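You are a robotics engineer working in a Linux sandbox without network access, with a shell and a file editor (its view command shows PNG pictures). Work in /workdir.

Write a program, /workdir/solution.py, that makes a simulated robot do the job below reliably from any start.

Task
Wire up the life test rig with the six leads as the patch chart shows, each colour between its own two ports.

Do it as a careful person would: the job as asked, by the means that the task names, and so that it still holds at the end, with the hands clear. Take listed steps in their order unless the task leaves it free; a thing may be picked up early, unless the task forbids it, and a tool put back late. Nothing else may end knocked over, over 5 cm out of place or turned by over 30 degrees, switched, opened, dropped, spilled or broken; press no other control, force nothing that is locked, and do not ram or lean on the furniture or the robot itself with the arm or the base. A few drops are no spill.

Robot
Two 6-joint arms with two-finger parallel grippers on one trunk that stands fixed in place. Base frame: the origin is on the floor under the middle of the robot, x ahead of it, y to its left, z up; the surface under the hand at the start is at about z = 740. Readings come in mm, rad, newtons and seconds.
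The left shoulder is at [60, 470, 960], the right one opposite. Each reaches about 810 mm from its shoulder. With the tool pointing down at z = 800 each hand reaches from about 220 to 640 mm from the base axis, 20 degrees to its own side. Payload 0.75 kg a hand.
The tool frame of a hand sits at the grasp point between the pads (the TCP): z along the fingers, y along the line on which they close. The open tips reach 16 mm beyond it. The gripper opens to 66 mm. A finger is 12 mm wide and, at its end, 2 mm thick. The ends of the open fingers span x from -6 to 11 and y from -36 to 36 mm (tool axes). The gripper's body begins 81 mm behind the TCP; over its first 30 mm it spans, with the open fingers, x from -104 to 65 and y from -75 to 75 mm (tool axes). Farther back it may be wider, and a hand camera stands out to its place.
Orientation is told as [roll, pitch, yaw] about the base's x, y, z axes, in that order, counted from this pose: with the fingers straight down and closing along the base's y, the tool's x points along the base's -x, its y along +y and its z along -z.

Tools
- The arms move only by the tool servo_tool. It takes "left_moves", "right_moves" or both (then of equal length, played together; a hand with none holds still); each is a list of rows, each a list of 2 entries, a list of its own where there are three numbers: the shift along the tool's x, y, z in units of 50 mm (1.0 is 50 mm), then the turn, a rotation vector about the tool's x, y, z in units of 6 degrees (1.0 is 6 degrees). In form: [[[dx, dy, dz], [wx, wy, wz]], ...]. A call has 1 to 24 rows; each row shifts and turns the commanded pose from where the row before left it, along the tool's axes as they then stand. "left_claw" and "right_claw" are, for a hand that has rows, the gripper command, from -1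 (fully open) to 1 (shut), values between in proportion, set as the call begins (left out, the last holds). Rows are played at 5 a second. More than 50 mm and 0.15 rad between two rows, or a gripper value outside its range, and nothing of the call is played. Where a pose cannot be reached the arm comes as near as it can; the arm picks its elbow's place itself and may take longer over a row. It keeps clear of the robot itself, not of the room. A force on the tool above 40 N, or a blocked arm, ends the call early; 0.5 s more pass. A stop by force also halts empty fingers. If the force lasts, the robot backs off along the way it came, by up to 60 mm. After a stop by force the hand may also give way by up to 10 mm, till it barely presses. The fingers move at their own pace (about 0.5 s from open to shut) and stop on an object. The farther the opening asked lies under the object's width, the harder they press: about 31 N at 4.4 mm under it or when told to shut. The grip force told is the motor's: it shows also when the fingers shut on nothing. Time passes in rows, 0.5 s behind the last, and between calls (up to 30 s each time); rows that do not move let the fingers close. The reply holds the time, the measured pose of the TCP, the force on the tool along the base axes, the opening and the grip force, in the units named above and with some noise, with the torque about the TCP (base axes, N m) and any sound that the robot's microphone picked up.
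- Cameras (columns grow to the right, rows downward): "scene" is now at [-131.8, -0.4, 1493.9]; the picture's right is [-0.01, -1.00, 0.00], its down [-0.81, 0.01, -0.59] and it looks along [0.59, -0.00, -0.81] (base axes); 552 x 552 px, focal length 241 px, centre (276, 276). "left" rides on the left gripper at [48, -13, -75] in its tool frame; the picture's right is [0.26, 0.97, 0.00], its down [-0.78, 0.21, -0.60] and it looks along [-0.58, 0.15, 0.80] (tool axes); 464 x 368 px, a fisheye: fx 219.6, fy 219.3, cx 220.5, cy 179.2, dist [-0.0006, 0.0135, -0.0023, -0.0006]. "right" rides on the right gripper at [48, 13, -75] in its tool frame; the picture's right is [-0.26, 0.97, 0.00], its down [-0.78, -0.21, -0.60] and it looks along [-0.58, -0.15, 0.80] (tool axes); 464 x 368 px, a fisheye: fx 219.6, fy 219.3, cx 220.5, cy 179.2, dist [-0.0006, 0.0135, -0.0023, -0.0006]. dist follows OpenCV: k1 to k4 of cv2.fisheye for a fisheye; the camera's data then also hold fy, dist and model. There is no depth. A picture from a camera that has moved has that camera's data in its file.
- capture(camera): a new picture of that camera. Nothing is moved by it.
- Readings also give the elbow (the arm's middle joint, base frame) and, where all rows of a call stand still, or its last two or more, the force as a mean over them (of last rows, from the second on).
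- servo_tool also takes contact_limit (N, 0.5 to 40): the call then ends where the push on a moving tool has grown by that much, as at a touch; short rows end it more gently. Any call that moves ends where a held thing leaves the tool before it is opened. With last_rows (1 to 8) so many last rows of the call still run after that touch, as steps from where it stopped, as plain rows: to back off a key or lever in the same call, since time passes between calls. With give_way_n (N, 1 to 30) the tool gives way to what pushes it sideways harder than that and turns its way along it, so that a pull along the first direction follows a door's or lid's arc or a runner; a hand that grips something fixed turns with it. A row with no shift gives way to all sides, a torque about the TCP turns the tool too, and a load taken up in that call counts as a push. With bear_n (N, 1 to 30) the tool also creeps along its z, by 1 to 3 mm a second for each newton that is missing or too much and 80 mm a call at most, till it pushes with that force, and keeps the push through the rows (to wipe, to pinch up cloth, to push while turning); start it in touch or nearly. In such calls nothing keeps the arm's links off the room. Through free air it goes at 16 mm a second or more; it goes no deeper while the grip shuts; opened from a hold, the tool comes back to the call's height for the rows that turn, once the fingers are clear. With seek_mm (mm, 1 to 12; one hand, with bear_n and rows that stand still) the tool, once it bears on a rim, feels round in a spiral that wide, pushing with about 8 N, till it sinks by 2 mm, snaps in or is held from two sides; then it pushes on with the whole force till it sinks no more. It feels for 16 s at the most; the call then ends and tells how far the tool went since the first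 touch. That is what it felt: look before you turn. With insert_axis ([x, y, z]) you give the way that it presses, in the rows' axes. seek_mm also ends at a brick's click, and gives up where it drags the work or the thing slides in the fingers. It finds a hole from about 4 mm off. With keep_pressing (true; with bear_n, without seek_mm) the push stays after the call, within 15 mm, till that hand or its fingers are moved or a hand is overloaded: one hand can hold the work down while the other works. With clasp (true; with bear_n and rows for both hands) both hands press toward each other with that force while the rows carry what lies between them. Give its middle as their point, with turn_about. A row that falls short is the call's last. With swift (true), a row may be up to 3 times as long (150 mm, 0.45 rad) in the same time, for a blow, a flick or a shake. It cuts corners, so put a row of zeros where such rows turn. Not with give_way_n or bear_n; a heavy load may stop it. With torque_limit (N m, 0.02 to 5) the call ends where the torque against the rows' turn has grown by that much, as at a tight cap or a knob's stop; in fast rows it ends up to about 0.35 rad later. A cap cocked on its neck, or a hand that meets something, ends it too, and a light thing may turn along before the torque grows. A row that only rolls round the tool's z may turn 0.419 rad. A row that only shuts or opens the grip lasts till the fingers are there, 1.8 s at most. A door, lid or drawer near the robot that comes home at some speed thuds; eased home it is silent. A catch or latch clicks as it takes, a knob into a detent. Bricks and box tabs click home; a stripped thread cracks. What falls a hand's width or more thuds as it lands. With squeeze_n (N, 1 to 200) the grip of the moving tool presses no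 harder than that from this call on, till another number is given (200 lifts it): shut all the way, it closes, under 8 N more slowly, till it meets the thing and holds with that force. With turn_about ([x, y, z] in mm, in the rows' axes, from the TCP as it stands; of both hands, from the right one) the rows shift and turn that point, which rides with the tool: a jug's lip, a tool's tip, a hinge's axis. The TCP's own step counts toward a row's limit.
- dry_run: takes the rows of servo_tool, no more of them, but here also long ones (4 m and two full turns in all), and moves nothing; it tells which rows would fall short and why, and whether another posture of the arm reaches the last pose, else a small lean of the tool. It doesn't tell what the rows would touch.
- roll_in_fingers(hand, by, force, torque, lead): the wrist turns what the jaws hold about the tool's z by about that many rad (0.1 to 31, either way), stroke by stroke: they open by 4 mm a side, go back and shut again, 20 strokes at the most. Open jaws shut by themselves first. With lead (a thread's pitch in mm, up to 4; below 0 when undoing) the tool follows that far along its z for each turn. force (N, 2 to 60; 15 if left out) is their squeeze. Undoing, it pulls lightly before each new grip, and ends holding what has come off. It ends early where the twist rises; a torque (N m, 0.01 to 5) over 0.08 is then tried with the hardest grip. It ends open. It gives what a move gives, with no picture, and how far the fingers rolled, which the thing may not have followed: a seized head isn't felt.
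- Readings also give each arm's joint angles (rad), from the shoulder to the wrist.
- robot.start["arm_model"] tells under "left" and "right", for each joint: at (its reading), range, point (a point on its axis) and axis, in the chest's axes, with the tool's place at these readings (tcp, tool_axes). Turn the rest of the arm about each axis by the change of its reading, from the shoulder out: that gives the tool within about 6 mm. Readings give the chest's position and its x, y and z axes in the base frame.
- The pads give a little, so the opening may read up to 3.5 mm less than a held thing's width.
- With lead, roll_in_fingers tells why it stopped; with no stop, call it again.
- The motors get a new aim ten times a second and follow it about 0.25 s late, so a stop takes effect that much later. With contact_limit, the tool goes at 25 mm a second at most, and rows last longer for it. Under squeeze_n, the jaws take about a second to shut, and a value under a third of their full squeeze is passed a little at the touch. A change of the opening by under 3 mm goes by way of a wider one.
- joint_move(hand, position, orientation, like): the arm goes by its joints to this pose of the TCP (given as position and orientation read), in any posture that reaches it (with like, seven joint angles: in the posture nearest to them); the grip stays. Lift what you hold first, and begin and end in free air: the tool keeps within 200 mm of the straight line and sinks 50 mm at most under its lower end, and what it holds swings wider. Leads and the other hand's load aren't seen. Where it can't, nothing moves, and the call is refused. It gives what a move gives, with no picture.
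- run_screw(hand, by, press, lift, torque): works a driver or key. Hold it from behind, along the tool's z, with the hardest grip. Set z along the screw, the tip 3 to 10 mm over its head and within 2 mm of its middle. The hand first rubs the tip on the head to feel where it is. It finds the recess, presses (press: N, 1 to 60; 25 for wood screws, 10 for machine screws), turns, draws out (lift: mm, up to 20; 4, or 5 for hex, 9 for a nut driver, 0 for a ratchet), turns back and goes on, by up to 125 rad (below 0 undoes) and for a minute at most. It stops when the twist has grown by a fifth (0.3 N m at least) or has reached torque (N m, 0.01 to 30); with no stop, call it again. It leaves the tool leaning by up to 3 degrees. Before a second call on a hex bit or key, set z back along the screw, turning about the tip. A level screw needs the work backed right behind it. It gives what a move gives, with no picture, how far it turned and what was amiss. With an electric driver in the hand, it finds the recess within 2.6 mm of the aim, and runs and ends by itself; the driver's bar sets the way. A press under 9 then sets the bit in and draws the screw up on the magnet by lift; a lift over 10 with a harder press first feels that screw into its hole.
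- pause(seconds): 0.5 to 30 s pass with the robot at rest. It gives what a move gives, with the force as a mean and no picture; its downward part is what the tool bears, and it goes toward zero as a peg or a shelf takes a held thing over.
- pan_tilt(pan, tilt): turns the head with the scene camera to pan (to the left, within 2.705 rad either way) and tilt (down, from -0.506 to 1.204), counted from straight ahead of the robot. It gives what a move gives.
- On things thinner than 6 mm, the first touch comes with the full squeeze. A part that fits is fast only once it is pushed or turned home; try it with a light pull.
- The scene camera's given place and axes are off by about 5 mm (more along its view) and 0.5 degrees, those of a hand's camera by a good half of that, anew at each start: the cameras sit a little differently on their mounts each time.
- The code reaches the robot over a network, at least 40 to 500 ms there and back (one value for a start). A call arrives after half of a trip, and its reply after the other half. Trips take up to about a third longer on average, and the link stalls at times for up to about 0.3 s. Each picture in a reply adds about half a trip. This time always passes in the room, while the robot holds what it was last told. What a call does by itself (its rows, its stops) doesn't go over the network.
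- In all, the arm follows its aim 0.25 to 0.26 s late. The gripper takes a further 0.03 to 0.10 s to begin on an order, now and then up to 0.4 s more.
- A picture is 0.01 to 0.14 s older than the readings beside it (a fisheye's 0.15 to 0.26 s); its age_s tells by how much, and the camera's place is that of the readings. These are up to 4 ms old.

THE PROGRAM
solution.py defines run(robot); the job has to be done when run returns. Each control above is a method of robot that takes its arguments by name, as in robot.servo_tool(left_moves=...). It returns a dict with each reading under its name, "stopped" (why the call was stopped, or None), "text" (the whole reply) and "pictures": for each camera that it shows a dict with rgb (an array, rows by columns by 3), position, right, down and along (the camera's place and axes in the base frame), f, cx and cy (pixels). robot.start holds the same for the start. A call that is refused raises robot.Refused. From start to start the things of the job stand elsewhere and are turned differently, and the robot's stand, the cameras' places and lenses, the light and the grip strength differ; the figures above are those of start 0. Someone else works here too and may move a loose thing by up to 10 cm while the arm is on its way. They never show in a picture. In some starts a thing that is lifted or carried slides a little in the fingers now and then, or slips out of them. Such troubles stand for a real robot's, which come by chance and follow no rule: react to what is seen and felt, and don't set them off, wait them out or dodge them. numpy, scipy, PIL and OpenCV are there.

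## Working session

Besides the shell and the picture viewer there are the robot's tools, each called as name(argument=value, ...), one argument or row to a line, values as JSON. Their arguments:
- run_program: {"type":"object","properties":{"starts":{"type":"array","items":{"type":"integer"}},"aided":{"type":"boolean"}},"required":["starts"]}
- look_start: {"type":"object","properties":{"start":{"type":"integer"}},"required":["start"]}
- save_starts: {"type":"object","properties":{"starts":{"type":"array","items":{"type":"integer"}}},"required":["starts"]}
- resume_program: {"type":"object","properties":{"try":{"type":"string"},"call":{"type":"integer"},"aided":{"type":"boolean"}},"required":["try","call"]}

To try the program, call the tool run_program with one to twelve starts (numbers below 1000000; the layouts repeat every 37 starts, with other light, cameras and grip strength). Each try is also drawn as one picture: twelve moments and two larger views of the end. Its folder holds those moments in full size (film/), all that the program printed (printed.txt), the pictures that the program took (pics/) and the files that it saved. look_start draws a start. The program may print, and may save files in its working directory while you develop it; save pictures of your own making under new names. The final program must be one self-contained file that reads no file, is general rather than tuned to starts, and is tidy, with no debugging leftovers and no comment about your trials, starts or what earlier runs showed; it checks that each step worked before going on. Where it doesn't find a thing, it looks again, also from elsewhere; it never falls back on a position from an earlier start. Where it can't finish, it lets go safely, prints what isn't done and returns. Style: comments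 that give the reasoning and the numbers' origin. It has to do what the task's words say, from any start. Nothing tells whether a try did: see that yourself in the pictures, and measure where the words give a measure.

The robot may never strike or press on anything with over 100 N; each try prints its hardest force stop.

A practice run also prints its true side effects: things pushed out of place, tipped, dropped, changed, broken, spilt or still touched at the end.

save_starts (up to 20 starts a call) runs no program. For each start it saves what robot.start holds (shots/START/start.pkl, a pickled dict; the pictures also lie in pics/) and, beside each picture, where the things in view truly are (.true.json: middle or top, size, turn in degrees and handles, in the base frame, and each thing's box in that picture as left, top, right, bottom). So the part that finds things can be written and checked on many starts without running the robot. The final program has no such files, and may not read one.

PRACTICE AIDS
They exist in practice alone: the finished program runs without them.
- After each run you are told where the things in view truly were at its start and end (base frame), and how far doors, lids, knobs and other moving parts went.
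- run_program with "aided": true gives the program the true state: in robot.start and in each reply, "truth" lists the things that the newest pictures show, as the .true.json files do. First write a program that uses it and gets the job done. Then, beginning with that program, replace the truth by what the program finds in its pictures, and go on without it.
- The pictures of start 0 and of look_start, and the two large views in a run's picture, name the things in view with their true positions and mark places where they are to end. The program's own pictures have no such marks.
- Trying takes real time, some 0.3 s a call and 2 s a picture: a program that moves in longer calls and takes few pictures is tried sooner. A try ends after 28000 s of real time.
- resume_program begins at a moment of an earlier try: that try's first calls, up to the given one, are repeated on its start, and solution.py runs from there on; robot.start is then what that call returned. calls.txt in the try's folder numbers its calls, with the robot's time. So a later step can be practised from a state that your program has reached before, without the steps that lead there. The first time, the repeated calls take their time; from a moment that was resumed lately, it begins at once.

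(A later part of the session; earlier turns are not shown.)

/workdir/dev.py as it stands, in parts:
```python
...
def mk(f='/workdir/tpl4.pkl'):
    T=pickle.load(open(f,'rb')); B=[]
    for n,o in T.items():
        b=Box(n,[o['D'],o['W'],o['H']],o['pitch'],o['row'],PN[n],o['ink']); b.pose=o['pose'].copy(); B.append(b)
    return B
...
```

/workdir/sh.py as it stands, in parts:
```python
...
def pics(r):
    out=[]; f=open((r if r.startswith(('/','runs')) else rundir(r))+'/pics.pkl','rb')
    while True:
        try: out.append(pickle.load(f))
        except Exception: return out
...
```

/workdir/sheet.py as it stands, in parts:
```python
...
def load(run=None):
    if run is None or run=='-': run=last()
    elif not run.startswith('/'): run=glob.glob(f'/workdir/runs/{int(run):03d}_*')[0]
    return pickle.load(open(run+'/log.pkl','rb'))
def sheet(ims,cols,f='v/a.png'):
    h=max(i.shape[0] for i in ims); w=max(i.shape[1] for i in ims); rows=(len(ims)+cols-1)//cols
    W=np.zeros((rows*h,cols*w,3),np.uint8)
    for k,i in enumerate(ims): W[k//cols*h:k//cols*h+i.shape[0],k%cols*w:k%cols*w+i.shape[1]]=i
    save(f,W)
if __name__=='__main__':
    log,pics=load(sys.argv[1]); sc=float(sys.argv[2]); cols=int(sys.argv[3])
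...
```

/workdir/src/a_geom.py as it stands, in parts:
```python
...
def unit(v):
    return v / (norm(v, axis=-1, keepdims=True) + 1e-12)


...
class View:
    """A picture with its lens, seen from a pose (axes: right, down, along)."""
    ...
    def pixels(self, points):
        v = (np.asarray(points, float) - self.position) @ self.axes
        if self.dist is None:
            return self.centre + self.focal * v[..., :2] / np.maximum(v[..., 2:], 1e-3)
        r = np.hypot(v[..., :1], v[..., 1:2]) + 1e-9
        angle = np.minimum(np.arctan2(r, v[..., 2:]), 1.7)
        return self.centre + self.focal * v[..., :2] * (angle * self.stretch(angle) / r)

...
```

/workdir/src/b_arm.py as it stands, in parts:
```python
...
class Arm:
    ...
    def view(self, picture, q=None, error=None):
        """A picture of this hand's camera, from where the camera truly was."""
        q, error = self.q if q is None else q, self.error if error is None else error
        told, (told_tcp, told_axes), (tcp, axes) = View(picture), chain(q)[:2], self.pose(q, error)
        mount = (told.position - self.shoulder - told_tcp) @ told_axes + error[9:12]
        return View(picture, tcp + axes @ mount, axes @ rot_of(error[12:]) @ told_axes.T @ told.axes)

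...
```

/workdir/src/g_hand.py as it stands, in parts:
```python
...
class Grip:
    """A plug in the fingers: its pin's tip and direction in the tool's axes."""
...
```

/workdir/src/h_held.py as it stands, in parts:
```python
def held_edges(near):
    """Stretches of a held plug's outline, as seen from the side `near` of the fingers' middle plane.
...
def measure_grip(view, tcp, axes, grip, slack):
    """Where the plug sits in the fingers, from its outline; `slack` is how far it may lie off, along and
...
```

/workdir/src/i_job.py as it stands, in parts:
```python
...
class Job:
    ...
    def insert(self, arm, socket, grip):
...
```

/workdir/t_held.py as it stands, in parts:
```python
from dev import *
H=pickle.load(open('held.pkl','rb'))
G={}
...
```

```bash
cd /workdir && cat > t_held2.py <<'E'
from dev import *
from sheet import sheet
H=pickle.load(open('held.pkl','rb')); ims=[]
def overlay(v,tcp,ax,g,label,sc=3.4):
    frame=np.array([g.along,[0,1,0],unit(np.cross([0,1,0],g.along))])
    pts=held_edges(np.sign(((v.position-tcp)@ax-g.tip)[1]))[0][:,::3].reshape(-1,3)
    c=v.pixels(tcp+ax@(g.tip-24*g.along)).astype(int); y0,x0=max(c[1]-75,0),c[0]-45
    im=cv2.resize(v.rgb[y0:c[1]+75,x0:c[0]+45],None,fx=sc,fy=sc,interpolation=cv2.INTER_CUBIC)
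    for u in v.pixels(tcp+(g.tip+pts@frame)@ax.T): cv2.circle(im,tuple((((u-[x0,y0])+.5)*sc).astype(int)),1,(255,0,255),-1)
    im=im[::-1,::-1].copy(); cv2.putText(im,label,(3,12),0,0.45,(255,255,0),1); return im
if __name__=='__main__':
  for a in sys.argv[1:]:
    if '_' in a: r=a; continue
    o=[o for o in H if o['run']==r and o['i']==int(a)][0]; f=[x for x in H if x['run']==r and x['n']==o['n']][0]
    v=View(o['pic'],*o['view']); g,s=measure_grip(v,o['tcp'],o['ax'],Grip(f['tip']+[0.9,0,-2.9],f['al']),(7,3))
    ims.append(overlay(v,o['tcp'],o['ax'],g,f"{r} {a} {o['tag']} op{o['op']}"))
  sheet(ims,6)
E
python3 t_held2.py 22_9 71 72 76 97 98 102 22_12 68 69 86 87 177 178
```

```text
(no output)
```

View /workdir/v/a.png

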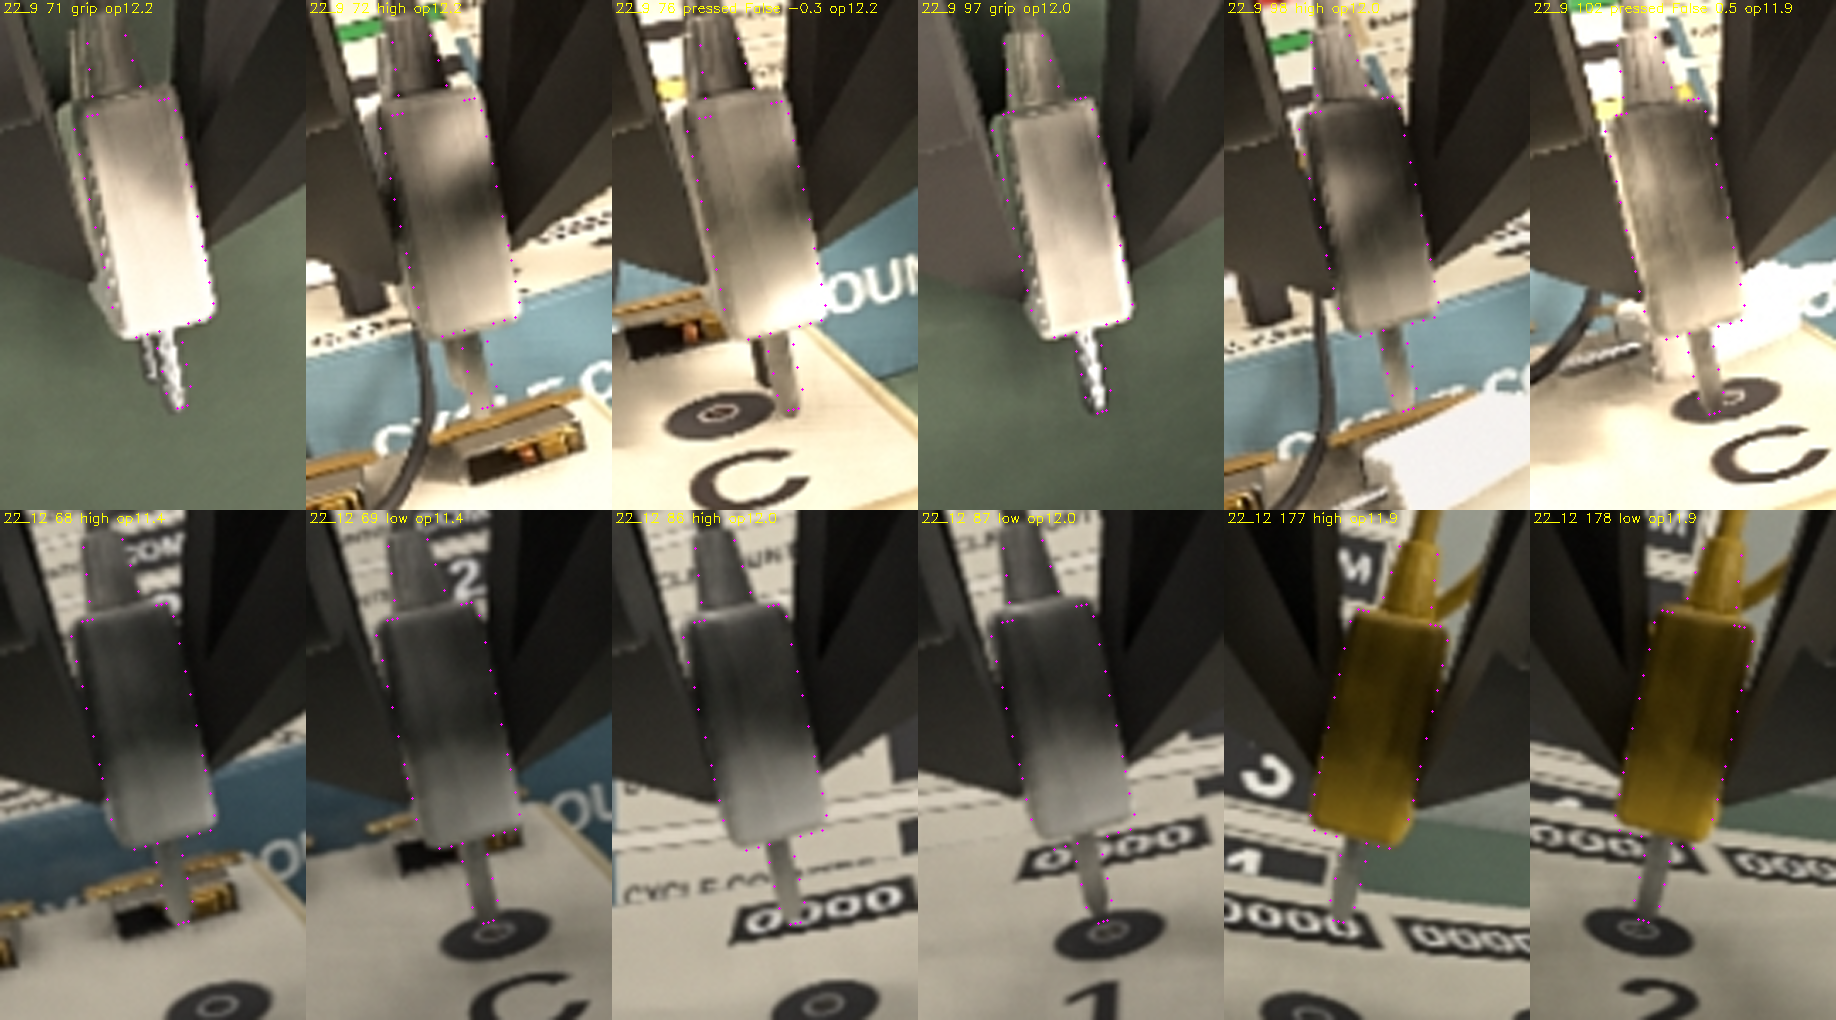

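```bash
cd /workdir && cat > t_held3.py <<'E'
from dev import *
H=pickle.load(open('held.pkl','rb'))
def scorer(view,tcp,axes,grip):
    frame = np.array([grip.along, [0, 1, 0], unit(np.cross([0, 1, 0], grip.along))])
    eye=(view.position - tcp) @ axes
    points, lengthwise, weights = held_edges(np.sign((eye - grip.tip)[1]))
    light = cv2.GaussianBlur(view.rgb.astype(np.float32), (0, 0), 0.7)
    slopes = [cv2.Sobel(light, cv2.CV_32F, 1 - k, k) / 8 for k in (0, 1)]
    base=grip.tip+points@frame
    line=unit(np.diff(view.pixels(tcp+base[:,[0,-1]]@axes.T),axis=1)[:,0])
    ray=unit(grip.tip-20*grip.along-eye)
    def f(X,parts=False):
        sh=X@np.array([grip.along,[0,1,0],ray])
        where=(tcp+(base+sh[:,None,None])@axes.T).reshape(len(X),-1,3)
        uv=view.pixels(where).astype(np.float32)
        gx,gy=[cv2.remap(s,uv,None,cv2.INTER_CUBIC).reshape(len(X),len(base),-1,3).mean(2) for s in slopes]
        r=np.sqrt(norm(gx*line[:,1:]-gy*line[:,:1],axis=2)+1)
        return r if parts else r@weights/weights.sum()
    return f,ray
def grid(c,h,st): return np.stack(np.meshgrid(*[a+np.arange(-b,b+1e-6,s) for a,b,s in zip(c,h,st)]),-1).reshape(-1,3)
G={}
for o in H: G.setdefault((o['run'],o['n']),[]).append(o)
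res=[]
for key,L in G.items():
    g=Grip(L[0]['tip']+[0.9,0,-2.9],L[0]['al']); s=f"{key[0]} {L[0]['i']} {L[0]['cam'][0]} {L[0]['col'][:3]}:"; D=[]
    for k,o in enumerate(L):
        v=View(o['pic'],*o['view']); f,ray=scorer(v,o['tcp'],o['ax'],g)
        X=grid((0,0,0),(4,2.5,0),(.5,.5,1)); x=X[f(X).argmax()]
        X=grid(x,(.8,.4,6),(.2,.2,.5)); x=X[f(X).argmax()]
        if k<9: s+=f" {o['tag'][0]}{x[2]:.1f}"
        if 'True' in o['tag']:
            t=(o['goal']-14*o['up']-o['tcp'])@o['ax']; e=t-g.tip; face=unit(np.cross([0,1,0],g.along)); s+=f"  TRUE {e@face/(ray@face):.1f} med {np.median(D):.1f}"
        D.append(x[2])
    print(s)
E
python3 t_held3.py
```

```text
22_4 16 r bla: g1.5 h-1.5 l-2.5 p-1.5 h-2.0 l-2.0 p-2.5 h-2.5 l-2.0  TRUE -1.3 med -2.0
22_4 42 r bla: g3.0 h-1.5 l-2.0 l-1.5 l-1.5 p-2.5 h-2.0 l-1.5 p-1.5  TRUE -0.9 med -2.0
22_6 23 r bla: g6.0 h4.5 l5.0 l5.5 l6.0 p6.0 h6.0 l4.5 l4.5
22_6 77 r whi: g-2.5 h-2.5 l-6.0 l-0.5 p-0.5 h-6.0 l-3.5 l-2.0 p-6.0  TRUE 0.9 med -2.5
22_6 96 r whi: g-1.0 h-3.5 l-2.5 l-2.0 l-1.0 p-1.5 h-0.5 l-2.0 l-2.0
22_9 14 r bla: g3.0 h-0.5 l-1.5 p-0.5 h-1.5 l-1.0 l-2.0 l-0.5 p0.0  TRUE 0.1 med -0.5
22_9 33 l bla: g0.5 h-6.0 l-6.0 l-6.0 p-6.0 h-6.0 l-6.0 p-6.0 h-6.0
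22_9 71 r whi: g-3.0 h-5.5 l-6.0 l-6.0 l-5.5 p-6.0 h-6.0 l-6.0 l-5.5
22_9 97 r whi: g0.5 h-1.5 l-5.0 l-6.0 l-4.5 p-6.0 h-5.0 l-0.5 l0.0
22_9 153 l blu: g3.0 h-1.0 l-0.5 p-4.0  TRUE -0.7 med -0.5
22_9 164 l blu: g-2.5 h-1.0 l-0.5 l-1.0 l0.0 p2.0  TRUE -0.4 med -1.0
22_9 173 l yel: g2.5 h-1.0 l-1.5 p-0.5  TRUE -0.2 med -1.0
22_9 180 l yel: g-2.5 h-2.5 l-2.0 p2.0  TRUE -0.6 med -2.5
22_9 189 l red: g-1.5 h-0.5 l-4.0 p-3.0  TRUE 0.9 med -1.5
22_12 67 r whi: g-3.0 h-6.0 l-1.5 p-3.5 h-3.5 l0.5 l-1.0 l-5.0 p-1.0  TRUE -0.4 med -3.2
22_12 85 r whi: g0.0 h-1.0 l-3.0 p-2.5 h0.5 l-2.5 l-2.5 p0.5 h-0.5  TRUE 0.4 med -1.0
22_12 109 l blu: g4.5 h-1.0 l-2.0 p-0.5 h0.5 l-2.5 p0.0 h-3.0 l-6.0
22_12 131 l blu: g-1.5 h0.5 l0.5 p0.5 h1.0 l0.0 l-3.0 p-2.0 h1.0
22_12 160 l yel: g-1.0 h-0.5 l-1.0 l2.5 p0.5 h0.0 l-1.0 p-2.5 h-0.5  TRUE 0.2 med -0.5
22_12 176 l yel: g-2.5 h-1.5 l-0.5 l-4.5 p-2.5 h-0.5 l1.0 l0.5 l-0.5  TRUE -0.6 med 0.2
22_12 204 l red: g6.0 h2.5 l2.0 l1.5 l1.5 p1.0 h0.0 l-1.0 l0.5  TRUE 1.1 med 1.0
22_12 223 l red: g2.5 h-0.5 l-1.0 p0.0  TRUE 0.3 med -0.5
22_12 230 r gre: g4.0
22_12 233 l gre: g3.5 h-1.0 l0.5 l0.0 l0.5 p-0.5 h-1.5 l0.0 l-0.5
```

```bash
cd /workdir && ls shots/1 shots/1/pics; python3 - <<'E'
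import json,glob,pickle
t=json.load(open(glob.glob('shots/1/pics/*scene*.true.json')[0]))
for x in (t if isinstance(t,list) else t.get('things',t)): print(str(x)[:260])
m=pickle.load(open('shots/0/start.pkl','rb'))['arm_model']['right']; print(m['range'])
E
cat t_lay.py t_reach.py
```

```text
shots/1:
pics
start.pkl

shots/1/pics:
000_left.json
000_left.png
000_left.true.json
000_right.json
000_right.png
000_right.true.json
000_scene.json
000_scene.png
000_scene.true.json
{'name': 'red lead', 'centre': [366.0, 350.0, 743.0], 'corners': [[449.0, 318.0, 742.0], [285.0, 415.0, 746.0], [268.0, 380.0, 746.0], [436.0, 295.0, 742.0]], 'top_z': 747.0, 'box': [168, 276, 212, 315]}
{'name': 'red plug', 'centre': [262.0, 426.0, 746.0], 'size': [13.0, 13.0, 54.0], 'yaw': -114.0, 'tilt': 90, 'foot_top_z': [740.0, 753.0], 'box': [157, 309, 168, 321]}
{'name': 'red plug', 'centre': [246.0, 391.0, 746.0], 'size': [13.0, 13.0, 54.0], 'yaw': -116.0, 'tilt': 90, 'foot_top_z': [740.0, 753.0], 'box': [164, 314, 176, 327]}
{'name': 'green lead', 'centre': [485.0, -427.0, 743.0], 'corners': [[564.0, -466.0, 742.0], [410.0, -355.0, 747.0], [390.0, -386.0, 746.0], [549.0, -488.0, 742.0]], 'top_z': 748.0, 'box': [380, 265, 406, 299]}
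{'name': 'green plug', 'centre': [390.0, -340.0, 747.0], 'size': [13.0, 13.0, 54.0], 'yaw': -125.0, 'tilt': 88, 'foot_top_z': [740.0, 754.0], 'box': [373, 293, 380, 303]}
{'name': 'green plug', 'centre': [369.0, -372.0, 746.0], 'size': [13.0, 13.0, 54.0], 'yaw': -124.0, 'tilt': 90, 'foot_top_z': [740.0, 753.0], 'box': [383, 298, 390, 309]}
{'name': 'black lead', 'centre': [375.0, -151.0, 743.0], 'corners': [[461.0, -157.0, 742.0], [276.0, -112.0, 746.0], [275.0, -150.0, 746.0], [459.0, -184.0, 742.0]], 'top_z': 747.0, 'box': [315, 280, 334, 322]}
{'name': 'black plug', 'centre': [251.0, -111.0, 746.0], 'size': [13.0, 13.0, 54.0], 'yaw': -91.0, 'tilt': 90, 'foot_top_z': [740.0, 753.0], 'box': [314, 321, 318, 336]}
{'name': 'black plug', 'centre': [250.0, -149.0, 746.0], 'size': [13.0, 13.0, 54.0], 'yaw': -91.0, 'tilt': 90, 'foot_top_z': [740.0, 753.0], 'box': [325, 322, 329, 337]}
{'name': 'yellow lead', 'centre': [506.0, 536.0, 743.0], 'corners': [[596.0, 537.0, 742.0], [592.0, 566.0, 742.0], [402.0, 535.0, 746.0], [410.0, 497.0, 746.0]], 'top_z': 747.0, 'box': [148, 247, 167, 281]}
{'name': 'yellow plug', 'centre': [378.0, 530.0, 746.0], 'size': [13.0, 13.0, 54.0], 'yaw': -79.0, 'tilt': 90, 'foot_top_z': [740.0, 753.0], 'box': [144, 281, 150, 293]}
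{'name': 'yellow plug', 'centre': [385.0, 493.0, 746.0], 'size': [13.0, 13.0, 54.0], 'yaw': -79.0, 'tilt': 90, 'foot_top_z': [740.0, 753.0], 'box': [154, 280, 160, 292]}
{'name': 'blue lead', 'centre': [375.0, 372.0, 744.0], 'corners': [[452.0, 415.0, 743.0], [432.0, 436.0, 742.0], [282.0, 326.0, 747.0], [309.0, 292.0, 746.0]], 'top_z': 748.0, 'box': [175, 274, 203, 311]}
{'name': 'blue plug', 'centre': [263.0, 310.0, 747.0], 'size': [13.0, 13.0, 54.0], 'yaw': -51.0, 'tilt': 89, 'foot_top_z': [740.0, 754.0], 'box': [191, 311, 198, 323]}
{'name': 'blue plug', 'centre': [288.0, 279.0, 746.0], 'size': [13.0, 13.0, 54.0], 'yaw': -59.0, 'tilt': 90, 'foot_top_z': [740.0, 753.0], 'box': [202, 306, 208, 318]}
{'name': 'white lead', 'centre': [374.0, -316.0, 743.0], 'corners': [[454.0, -354.0, 742.0], [298.0, -246.0, 746.0], [278.0, -278.0, 746.0], [439.0, -377.0, 742.0]], 'top_z': 747.0, 'box': [354, 285, 384, 324]}
[[-3.05433, 3.05433], [-1.81514, 1.22173], [0.0, 0.0], [0.03491, 3.10669], [-3.05433, 3.05433], [-1.8326, 2.19911], [-3.05433, 3.05433]]
from dev import *
from sheet import sheet,ortho
ims=[]
for s in range(1,13):
    p=pickle.load(open(f'runs/017_start{s}/log.pkl','rb'))[1][0]
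    im=ortho(p,746,180,780,-560,620,0.55); cv2.putText(im,str(s),(5,20),0,0.7,(255,255,0),2); ims.append(im)
sheet(ims,3)
from dev import *
PO=pickle.load(open('boxes.pkl','rb')); B=mk(); PO[0]=[b.pose.copy() for b in B]
class Rb: start=pickle.load(open('shots/0/start.pkl','rb'))
link=Link(Rb); A=[Arm(link,'left'),Arm(link,'right')]
print(Rb.start['arm_model']['left']['range'],usual_grip().tip)
for s in sorted(PO):
    for b,q in zip(B,PO[s]): b.pose=q
    be=Bench(B); be.chart=np.array([B[1].pose[0]+100,0,0]); be.rebuild(); line=''; t=time.time()
    for k in be.sockets:
        line+=' '+k.name[:3]+':'
        for a in A:
            f=upright_posture(be,a,k,[]); g=f and upright_posture(be,a,k,[o for o in be.sockets if o is not k])
            line+=(a.side[0].upper() if g else a.side[0]) if f else '-'
    print('%2d'%s,line,'%.1f'%(time.time()-t))
```

```bash
cd /workdir && python3 t_lay.py; python3 t_reach.py; python3 - <<'E'
from dev import *
import json
PO=pickle.load(open('boxes.pkl','rb')); B=mk()
print([(b.name,b.ports[list(b.ports)[0]]) for b in B])
for s in range(25):
    t=json.load(open(f'shots/{s}/pics/000_scene.true.json'))
    print(s,[(x['name'][:7],x['centre'][:2],x.get('yaw')) for x in t if 'plug' not in x['name'] and 'lead' not in x['name']][:6],[x['centre'][:2] for x in t if x['name']=='green plug'][:1])
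E
```

```text
[[-3.05433, 3.05433], [-1.81514, 1.22173], [0.0, 0.0], [0.03491, 3.10669], [-3.05433, 3.05433], [-1.8326, 2.19911], [-3.05433, 3.05433]] [24.9  -0.   31.15]
 0  EAR:LR FEE:LR A:LR B:LR C:lR EAR:LR POS:LR NEG:lR COM:-R 1:-R 2:-R 3:-R 1.5
 1  EAR:Lr FEE:LR A:LR B:LR C:LR EAR:L- POS:L- NEG:LR COM:LR 1:LR 2:LR 3:LR 1.7
 2  EAR:Lr FEE:LR A:LR B:LR C:LR EAR:L- POS:L- NEG:LR COM:LR 1:LR 2:LR 3:LR 1.8
 3  EAR:LR FEE:LR A:LR B:LR C:LR EAR:L- POS:L- NEG:L- COM:LR 1:LR 2:lR 3:-R 1.6
 4  EAR:LR FEE:LR A:LR B:LR C:LR EAR:L- POS:LR NEG:LR COM:LR 1:LR 2:LR 3:lR 1.8
 5  EAR:Lr FEE:LR A:LR B:LR C:LR EAR:L- POS:L- NEG:LR COM:LR 1:LR 2:-R 3:-R 1.4
 6  EAR:L- FEE:L- A:Lr B:LR C:LR EAR:L- POS:L- NEG:L- COM:L- 1:LR 2:LR 3:LR 1.4
 7  EAR:LR FEE:LR A:LR B:LR C:LR EAR:LR POS:LR NEG:LR COM:LR 1:LR 2:lR 3:-R 1.8
 8  EAR:Lr FEE:LR A:LR B:LR C:LR EAR:L- POS:L- NEG:L- COM:LR 1:LR 2:LR 3:LR 1.6
 9  EAR:Lr FEE:LR A:LR B:LR C:LR EAR:L- POS:L- NEG:L- COM:LR 1:LR 2:LR 3:LR 1.6
10  EAR:LR FEE:LR A:LR B:LR C:LR EAR:L- POS:L- NEG:L- COM:LR 1:LR 2:LR 3:LR 1.7
11  EAR:Lr FEE:LR A:LR B:LR C:LR EAR:L- POS:L- NEG:LR COM:LR 1:LR 2:LR 3:LR 2.2
12  EAR:L- FEE:Lr A:LR B:LR C:LR EAR:L- POS:L- NEG:L- COM:L- 1:LR 2:LR 3:-R 1.6
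[('sample', array([-10.93,  86.66,   0.  ])), ('battery', array([-10.89,  45.45,   0.  ])), ('counter', array([-8.8 , 63.32,  0.  ]))]Traceback (most recent call last):
  File "<stdin>", line 7, in <module>
TypeError: string indices must be integers, not 'str'
```

View /workdir/v/a.png

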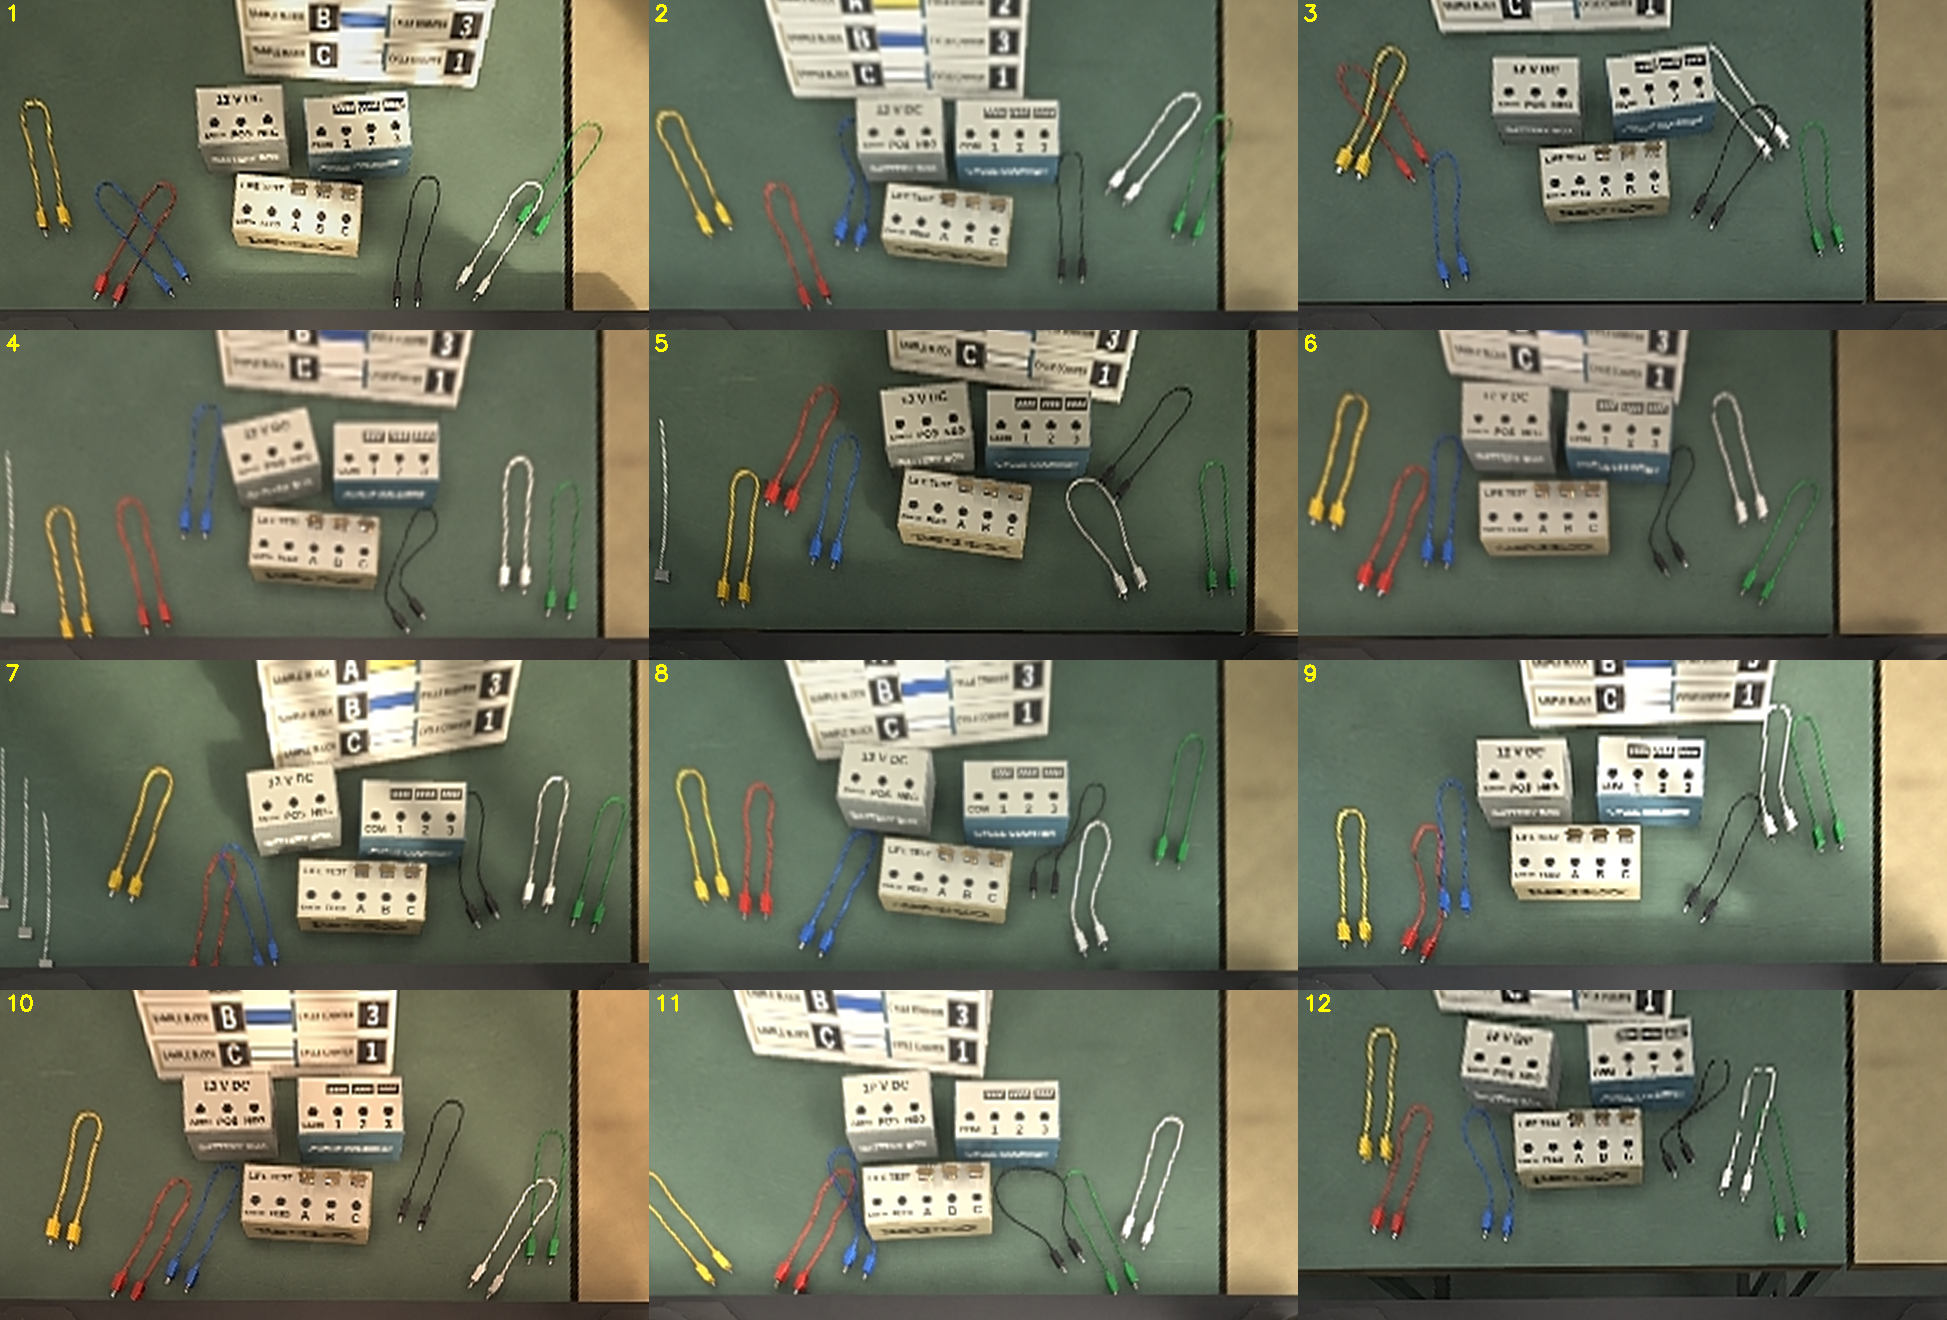

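```bash
cd /workdir && grep -h -B9 -A4 STOP runs/022_start4/log.txt runs/022_start9/log.txt | cut -c1-190; python3 - <<'E'
import json,glob
t=json.load(open('shots/4/pics/000_scene.true.json'))
for x in (t if isinstance(t,list) else t.get('things',t)):
    if 'plug' not in x['name']: print(str(x)[:200])
E
grep -h "pressed True" runs/022*/log.txt | awk '{printf "%s ",$NF}'; python3 - <<'E'
import sys; sys.path.insert(0,'/workdir')
from sh import *
for r in ('22_6','22_9','22_12'):
    P=pics(r); S=[p for p in P if p['cam']=='scene'][-1]
    print(r,[(t['name'][:5],t['foot_top_z'][0],t['tilt']) for t in S['truth'] if 'plug' in t['name'] and t['tilt']<30])
E
```

```text
    #49 [113.2] r n=2 (283 -141 779) F (2.00 3.0 5.0) op 26.70  
    #50 [114.2] r n=2 (275 -137 769) F (1.00 1.00 4.0) op 26.70  
    #51 [115.3] r n=3 (275 -136 758) F (-14.0 -19.0 16.0) op 26.10  
    #52 [116.1] r n=1 (275 -136 758) F (4.0 5.0 6.0) op 26.50  
touch (0.94 -0.92 -1.88)
    #53 [117.1] r n=1 (275 -136 758) F (-2.00 -2.00 3.0) op 12.10  
    #54 [121.3] r n=18 (262 -120 801) F (2.00 3.0 5.0) op 12.10  
    #55 [122.3] r n=2 (264 -120 780) F (2.00 2.00 5.0) op 12.10  
    #56 [123.3] r n=1 (262 -121 771) F (-6.0 -7.0 9.0) op 12.10  
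    #57 [124.9] r n=4 (263 -120 771) F (-1.00 -3.0 3.0) op 12.10 STOP stopped in row 4 (right hand): the force on the tool passed its limit at 40 N (the readings are from after the 
    #58 [125.7] r n=1 (263 -120 771) F (1.00 2.00 -2.00) op 12.10  
touch (0.01 -0.99 10.3)
    #59 [126.7] r n=1 (263 -120 772) F (2.00 1.00 -3.0) op 27.10  
    #60 [127.8] r n=3 (264 -119 808) F (0.00 -1.00 -8.0) op 27.10  
--
    #328 [528.8] r n=2 (474 -267 775) F (-15.0 -7.0 3.0) op 27.00  
    #329 [529.7] r n=1 (478 -266 766) F (-7.0 -4.0 4.0) op 27.00  
    #330 [531.3] r n=4 (476 -267 756) F (-16.0 -8.0 13.0) op 26.90  
    #331 [532.2] r n=1 (476 -267 756) F (3.0 1.00 2.00) op 27.20  
touch (0.57 0.40 -1.18)
    #332 [533.4] r n=1 (476 -266 756) F (2.00 1.00 1.00) op 11.80  
    #333 [537.5] r n=16 (461 -240 797) F (3.0 1.00 4.0) op 11.80  
    #334 [538.6] r n=2 (462 -239 777) F (2.00 0.00 5.0) op 11.80  
    #335 [539.6] r n=1 (461 -239 768) F (-5.0 -2.00 9.0) op 11.80  
    #336 [541.5] r n=4 (463 -239 769) F (-5.0 -2.00 3.0) op 11.80 STOP stopped in row 4 (right hand): the force on the tool passed its limit at 40 N (the readings are from after the 
    #337 [542.4] r n=1 (463 -239 769) F (-7.0 -3.0 -2.00) op 11.80  
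touch (-0.43 -1.38 11.9)
    #338 [543.6] r n=1 (463 -238 769) F (7.0 3.0 -3.0) op 26.90  
    #339 [545.0] r n=3 (465 -238 806) F (6.0 3.0 -6.0) op 27.00  
{'name': 'red lead', 'centre': [377.0, 360.0, 743.0], 'corners': [[466.0, 366.0, 742.0], [460.0, 393.0, 742.0], [274.0, 355.0, 746.0], [283.0, 318.0, 746.0]], 'top_z': 747.0, 'box': [191, 270, 204, 30
{'name': 'green lead', 'centre': [407.0, -409.0, 743.0], 'corners': [[496.0, -405.0, 742.0], [308.0, -382.0, 746.0], [305.0, -420.0, 746.0], [493.0, -432.0, 742.0]], 'top_z': 747.0, 'box': [366, 271, 
{'name': 'black lead', 'centre': [370.0, -126.0, 743.0], 'corners': [[451.0, -148.0, 743.0], [282.0, -86.0, 746.0], [268.0, -95.0, 746.0], [443.0, -174.0, 743.0]], 'top_z': 747.0, 'box': [300, 277, 32
{'name': 'yellow lead', 'centre': [358.0, 492.0, 743.0], 'corners': [[448.0, 491.0, 742.0], [444.0, 520.0, 742.0], [254.0, 492.0, 746.0], [261.0, 455.0, 746.0]], 'top_z': 747.0, 'box': [156, 272, 175,
{'name': 'blue lead', 'centre': [549.0, 244.0, 743.0], 'corners': [[635.0, 247.0, 742.0], [450.0, 274.0, 746.0], [446.0, 236.0, 746.0], [634.0, 219.0, 742.0]], 'top_z': 747.0, 'box': [221, 247, 237, 2
{'name': 'white lead', 'centre': [451.0, -323.0, 743.0], 'corners': [[540.0, -317.0, 742.0], [351.0, -298.0, 746.0], [349.0, -336.0, 746.0], [538.0, -343.0, 742.0]], 'top_z': 747.0, 'box': [345, 263, 
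12.0 14.0 13.7 11.8 13.4 12.6 13.4 13.5 12.9 14.0 14.6 13.7 13.2 14.1 15.4 22_6 []
22_9 [('red p', 771.0, 1), ('yello', 772.0, 0), ('yello', 786.0, 1), ('blue ', 771.0, 0), ('blue ', 786.0, 0)]
22_12 [('red p', 788.0, 2), ('red p', 771.0, 0), ('yello', 771.0, 0), ('yello', 786.0, 1)]
```

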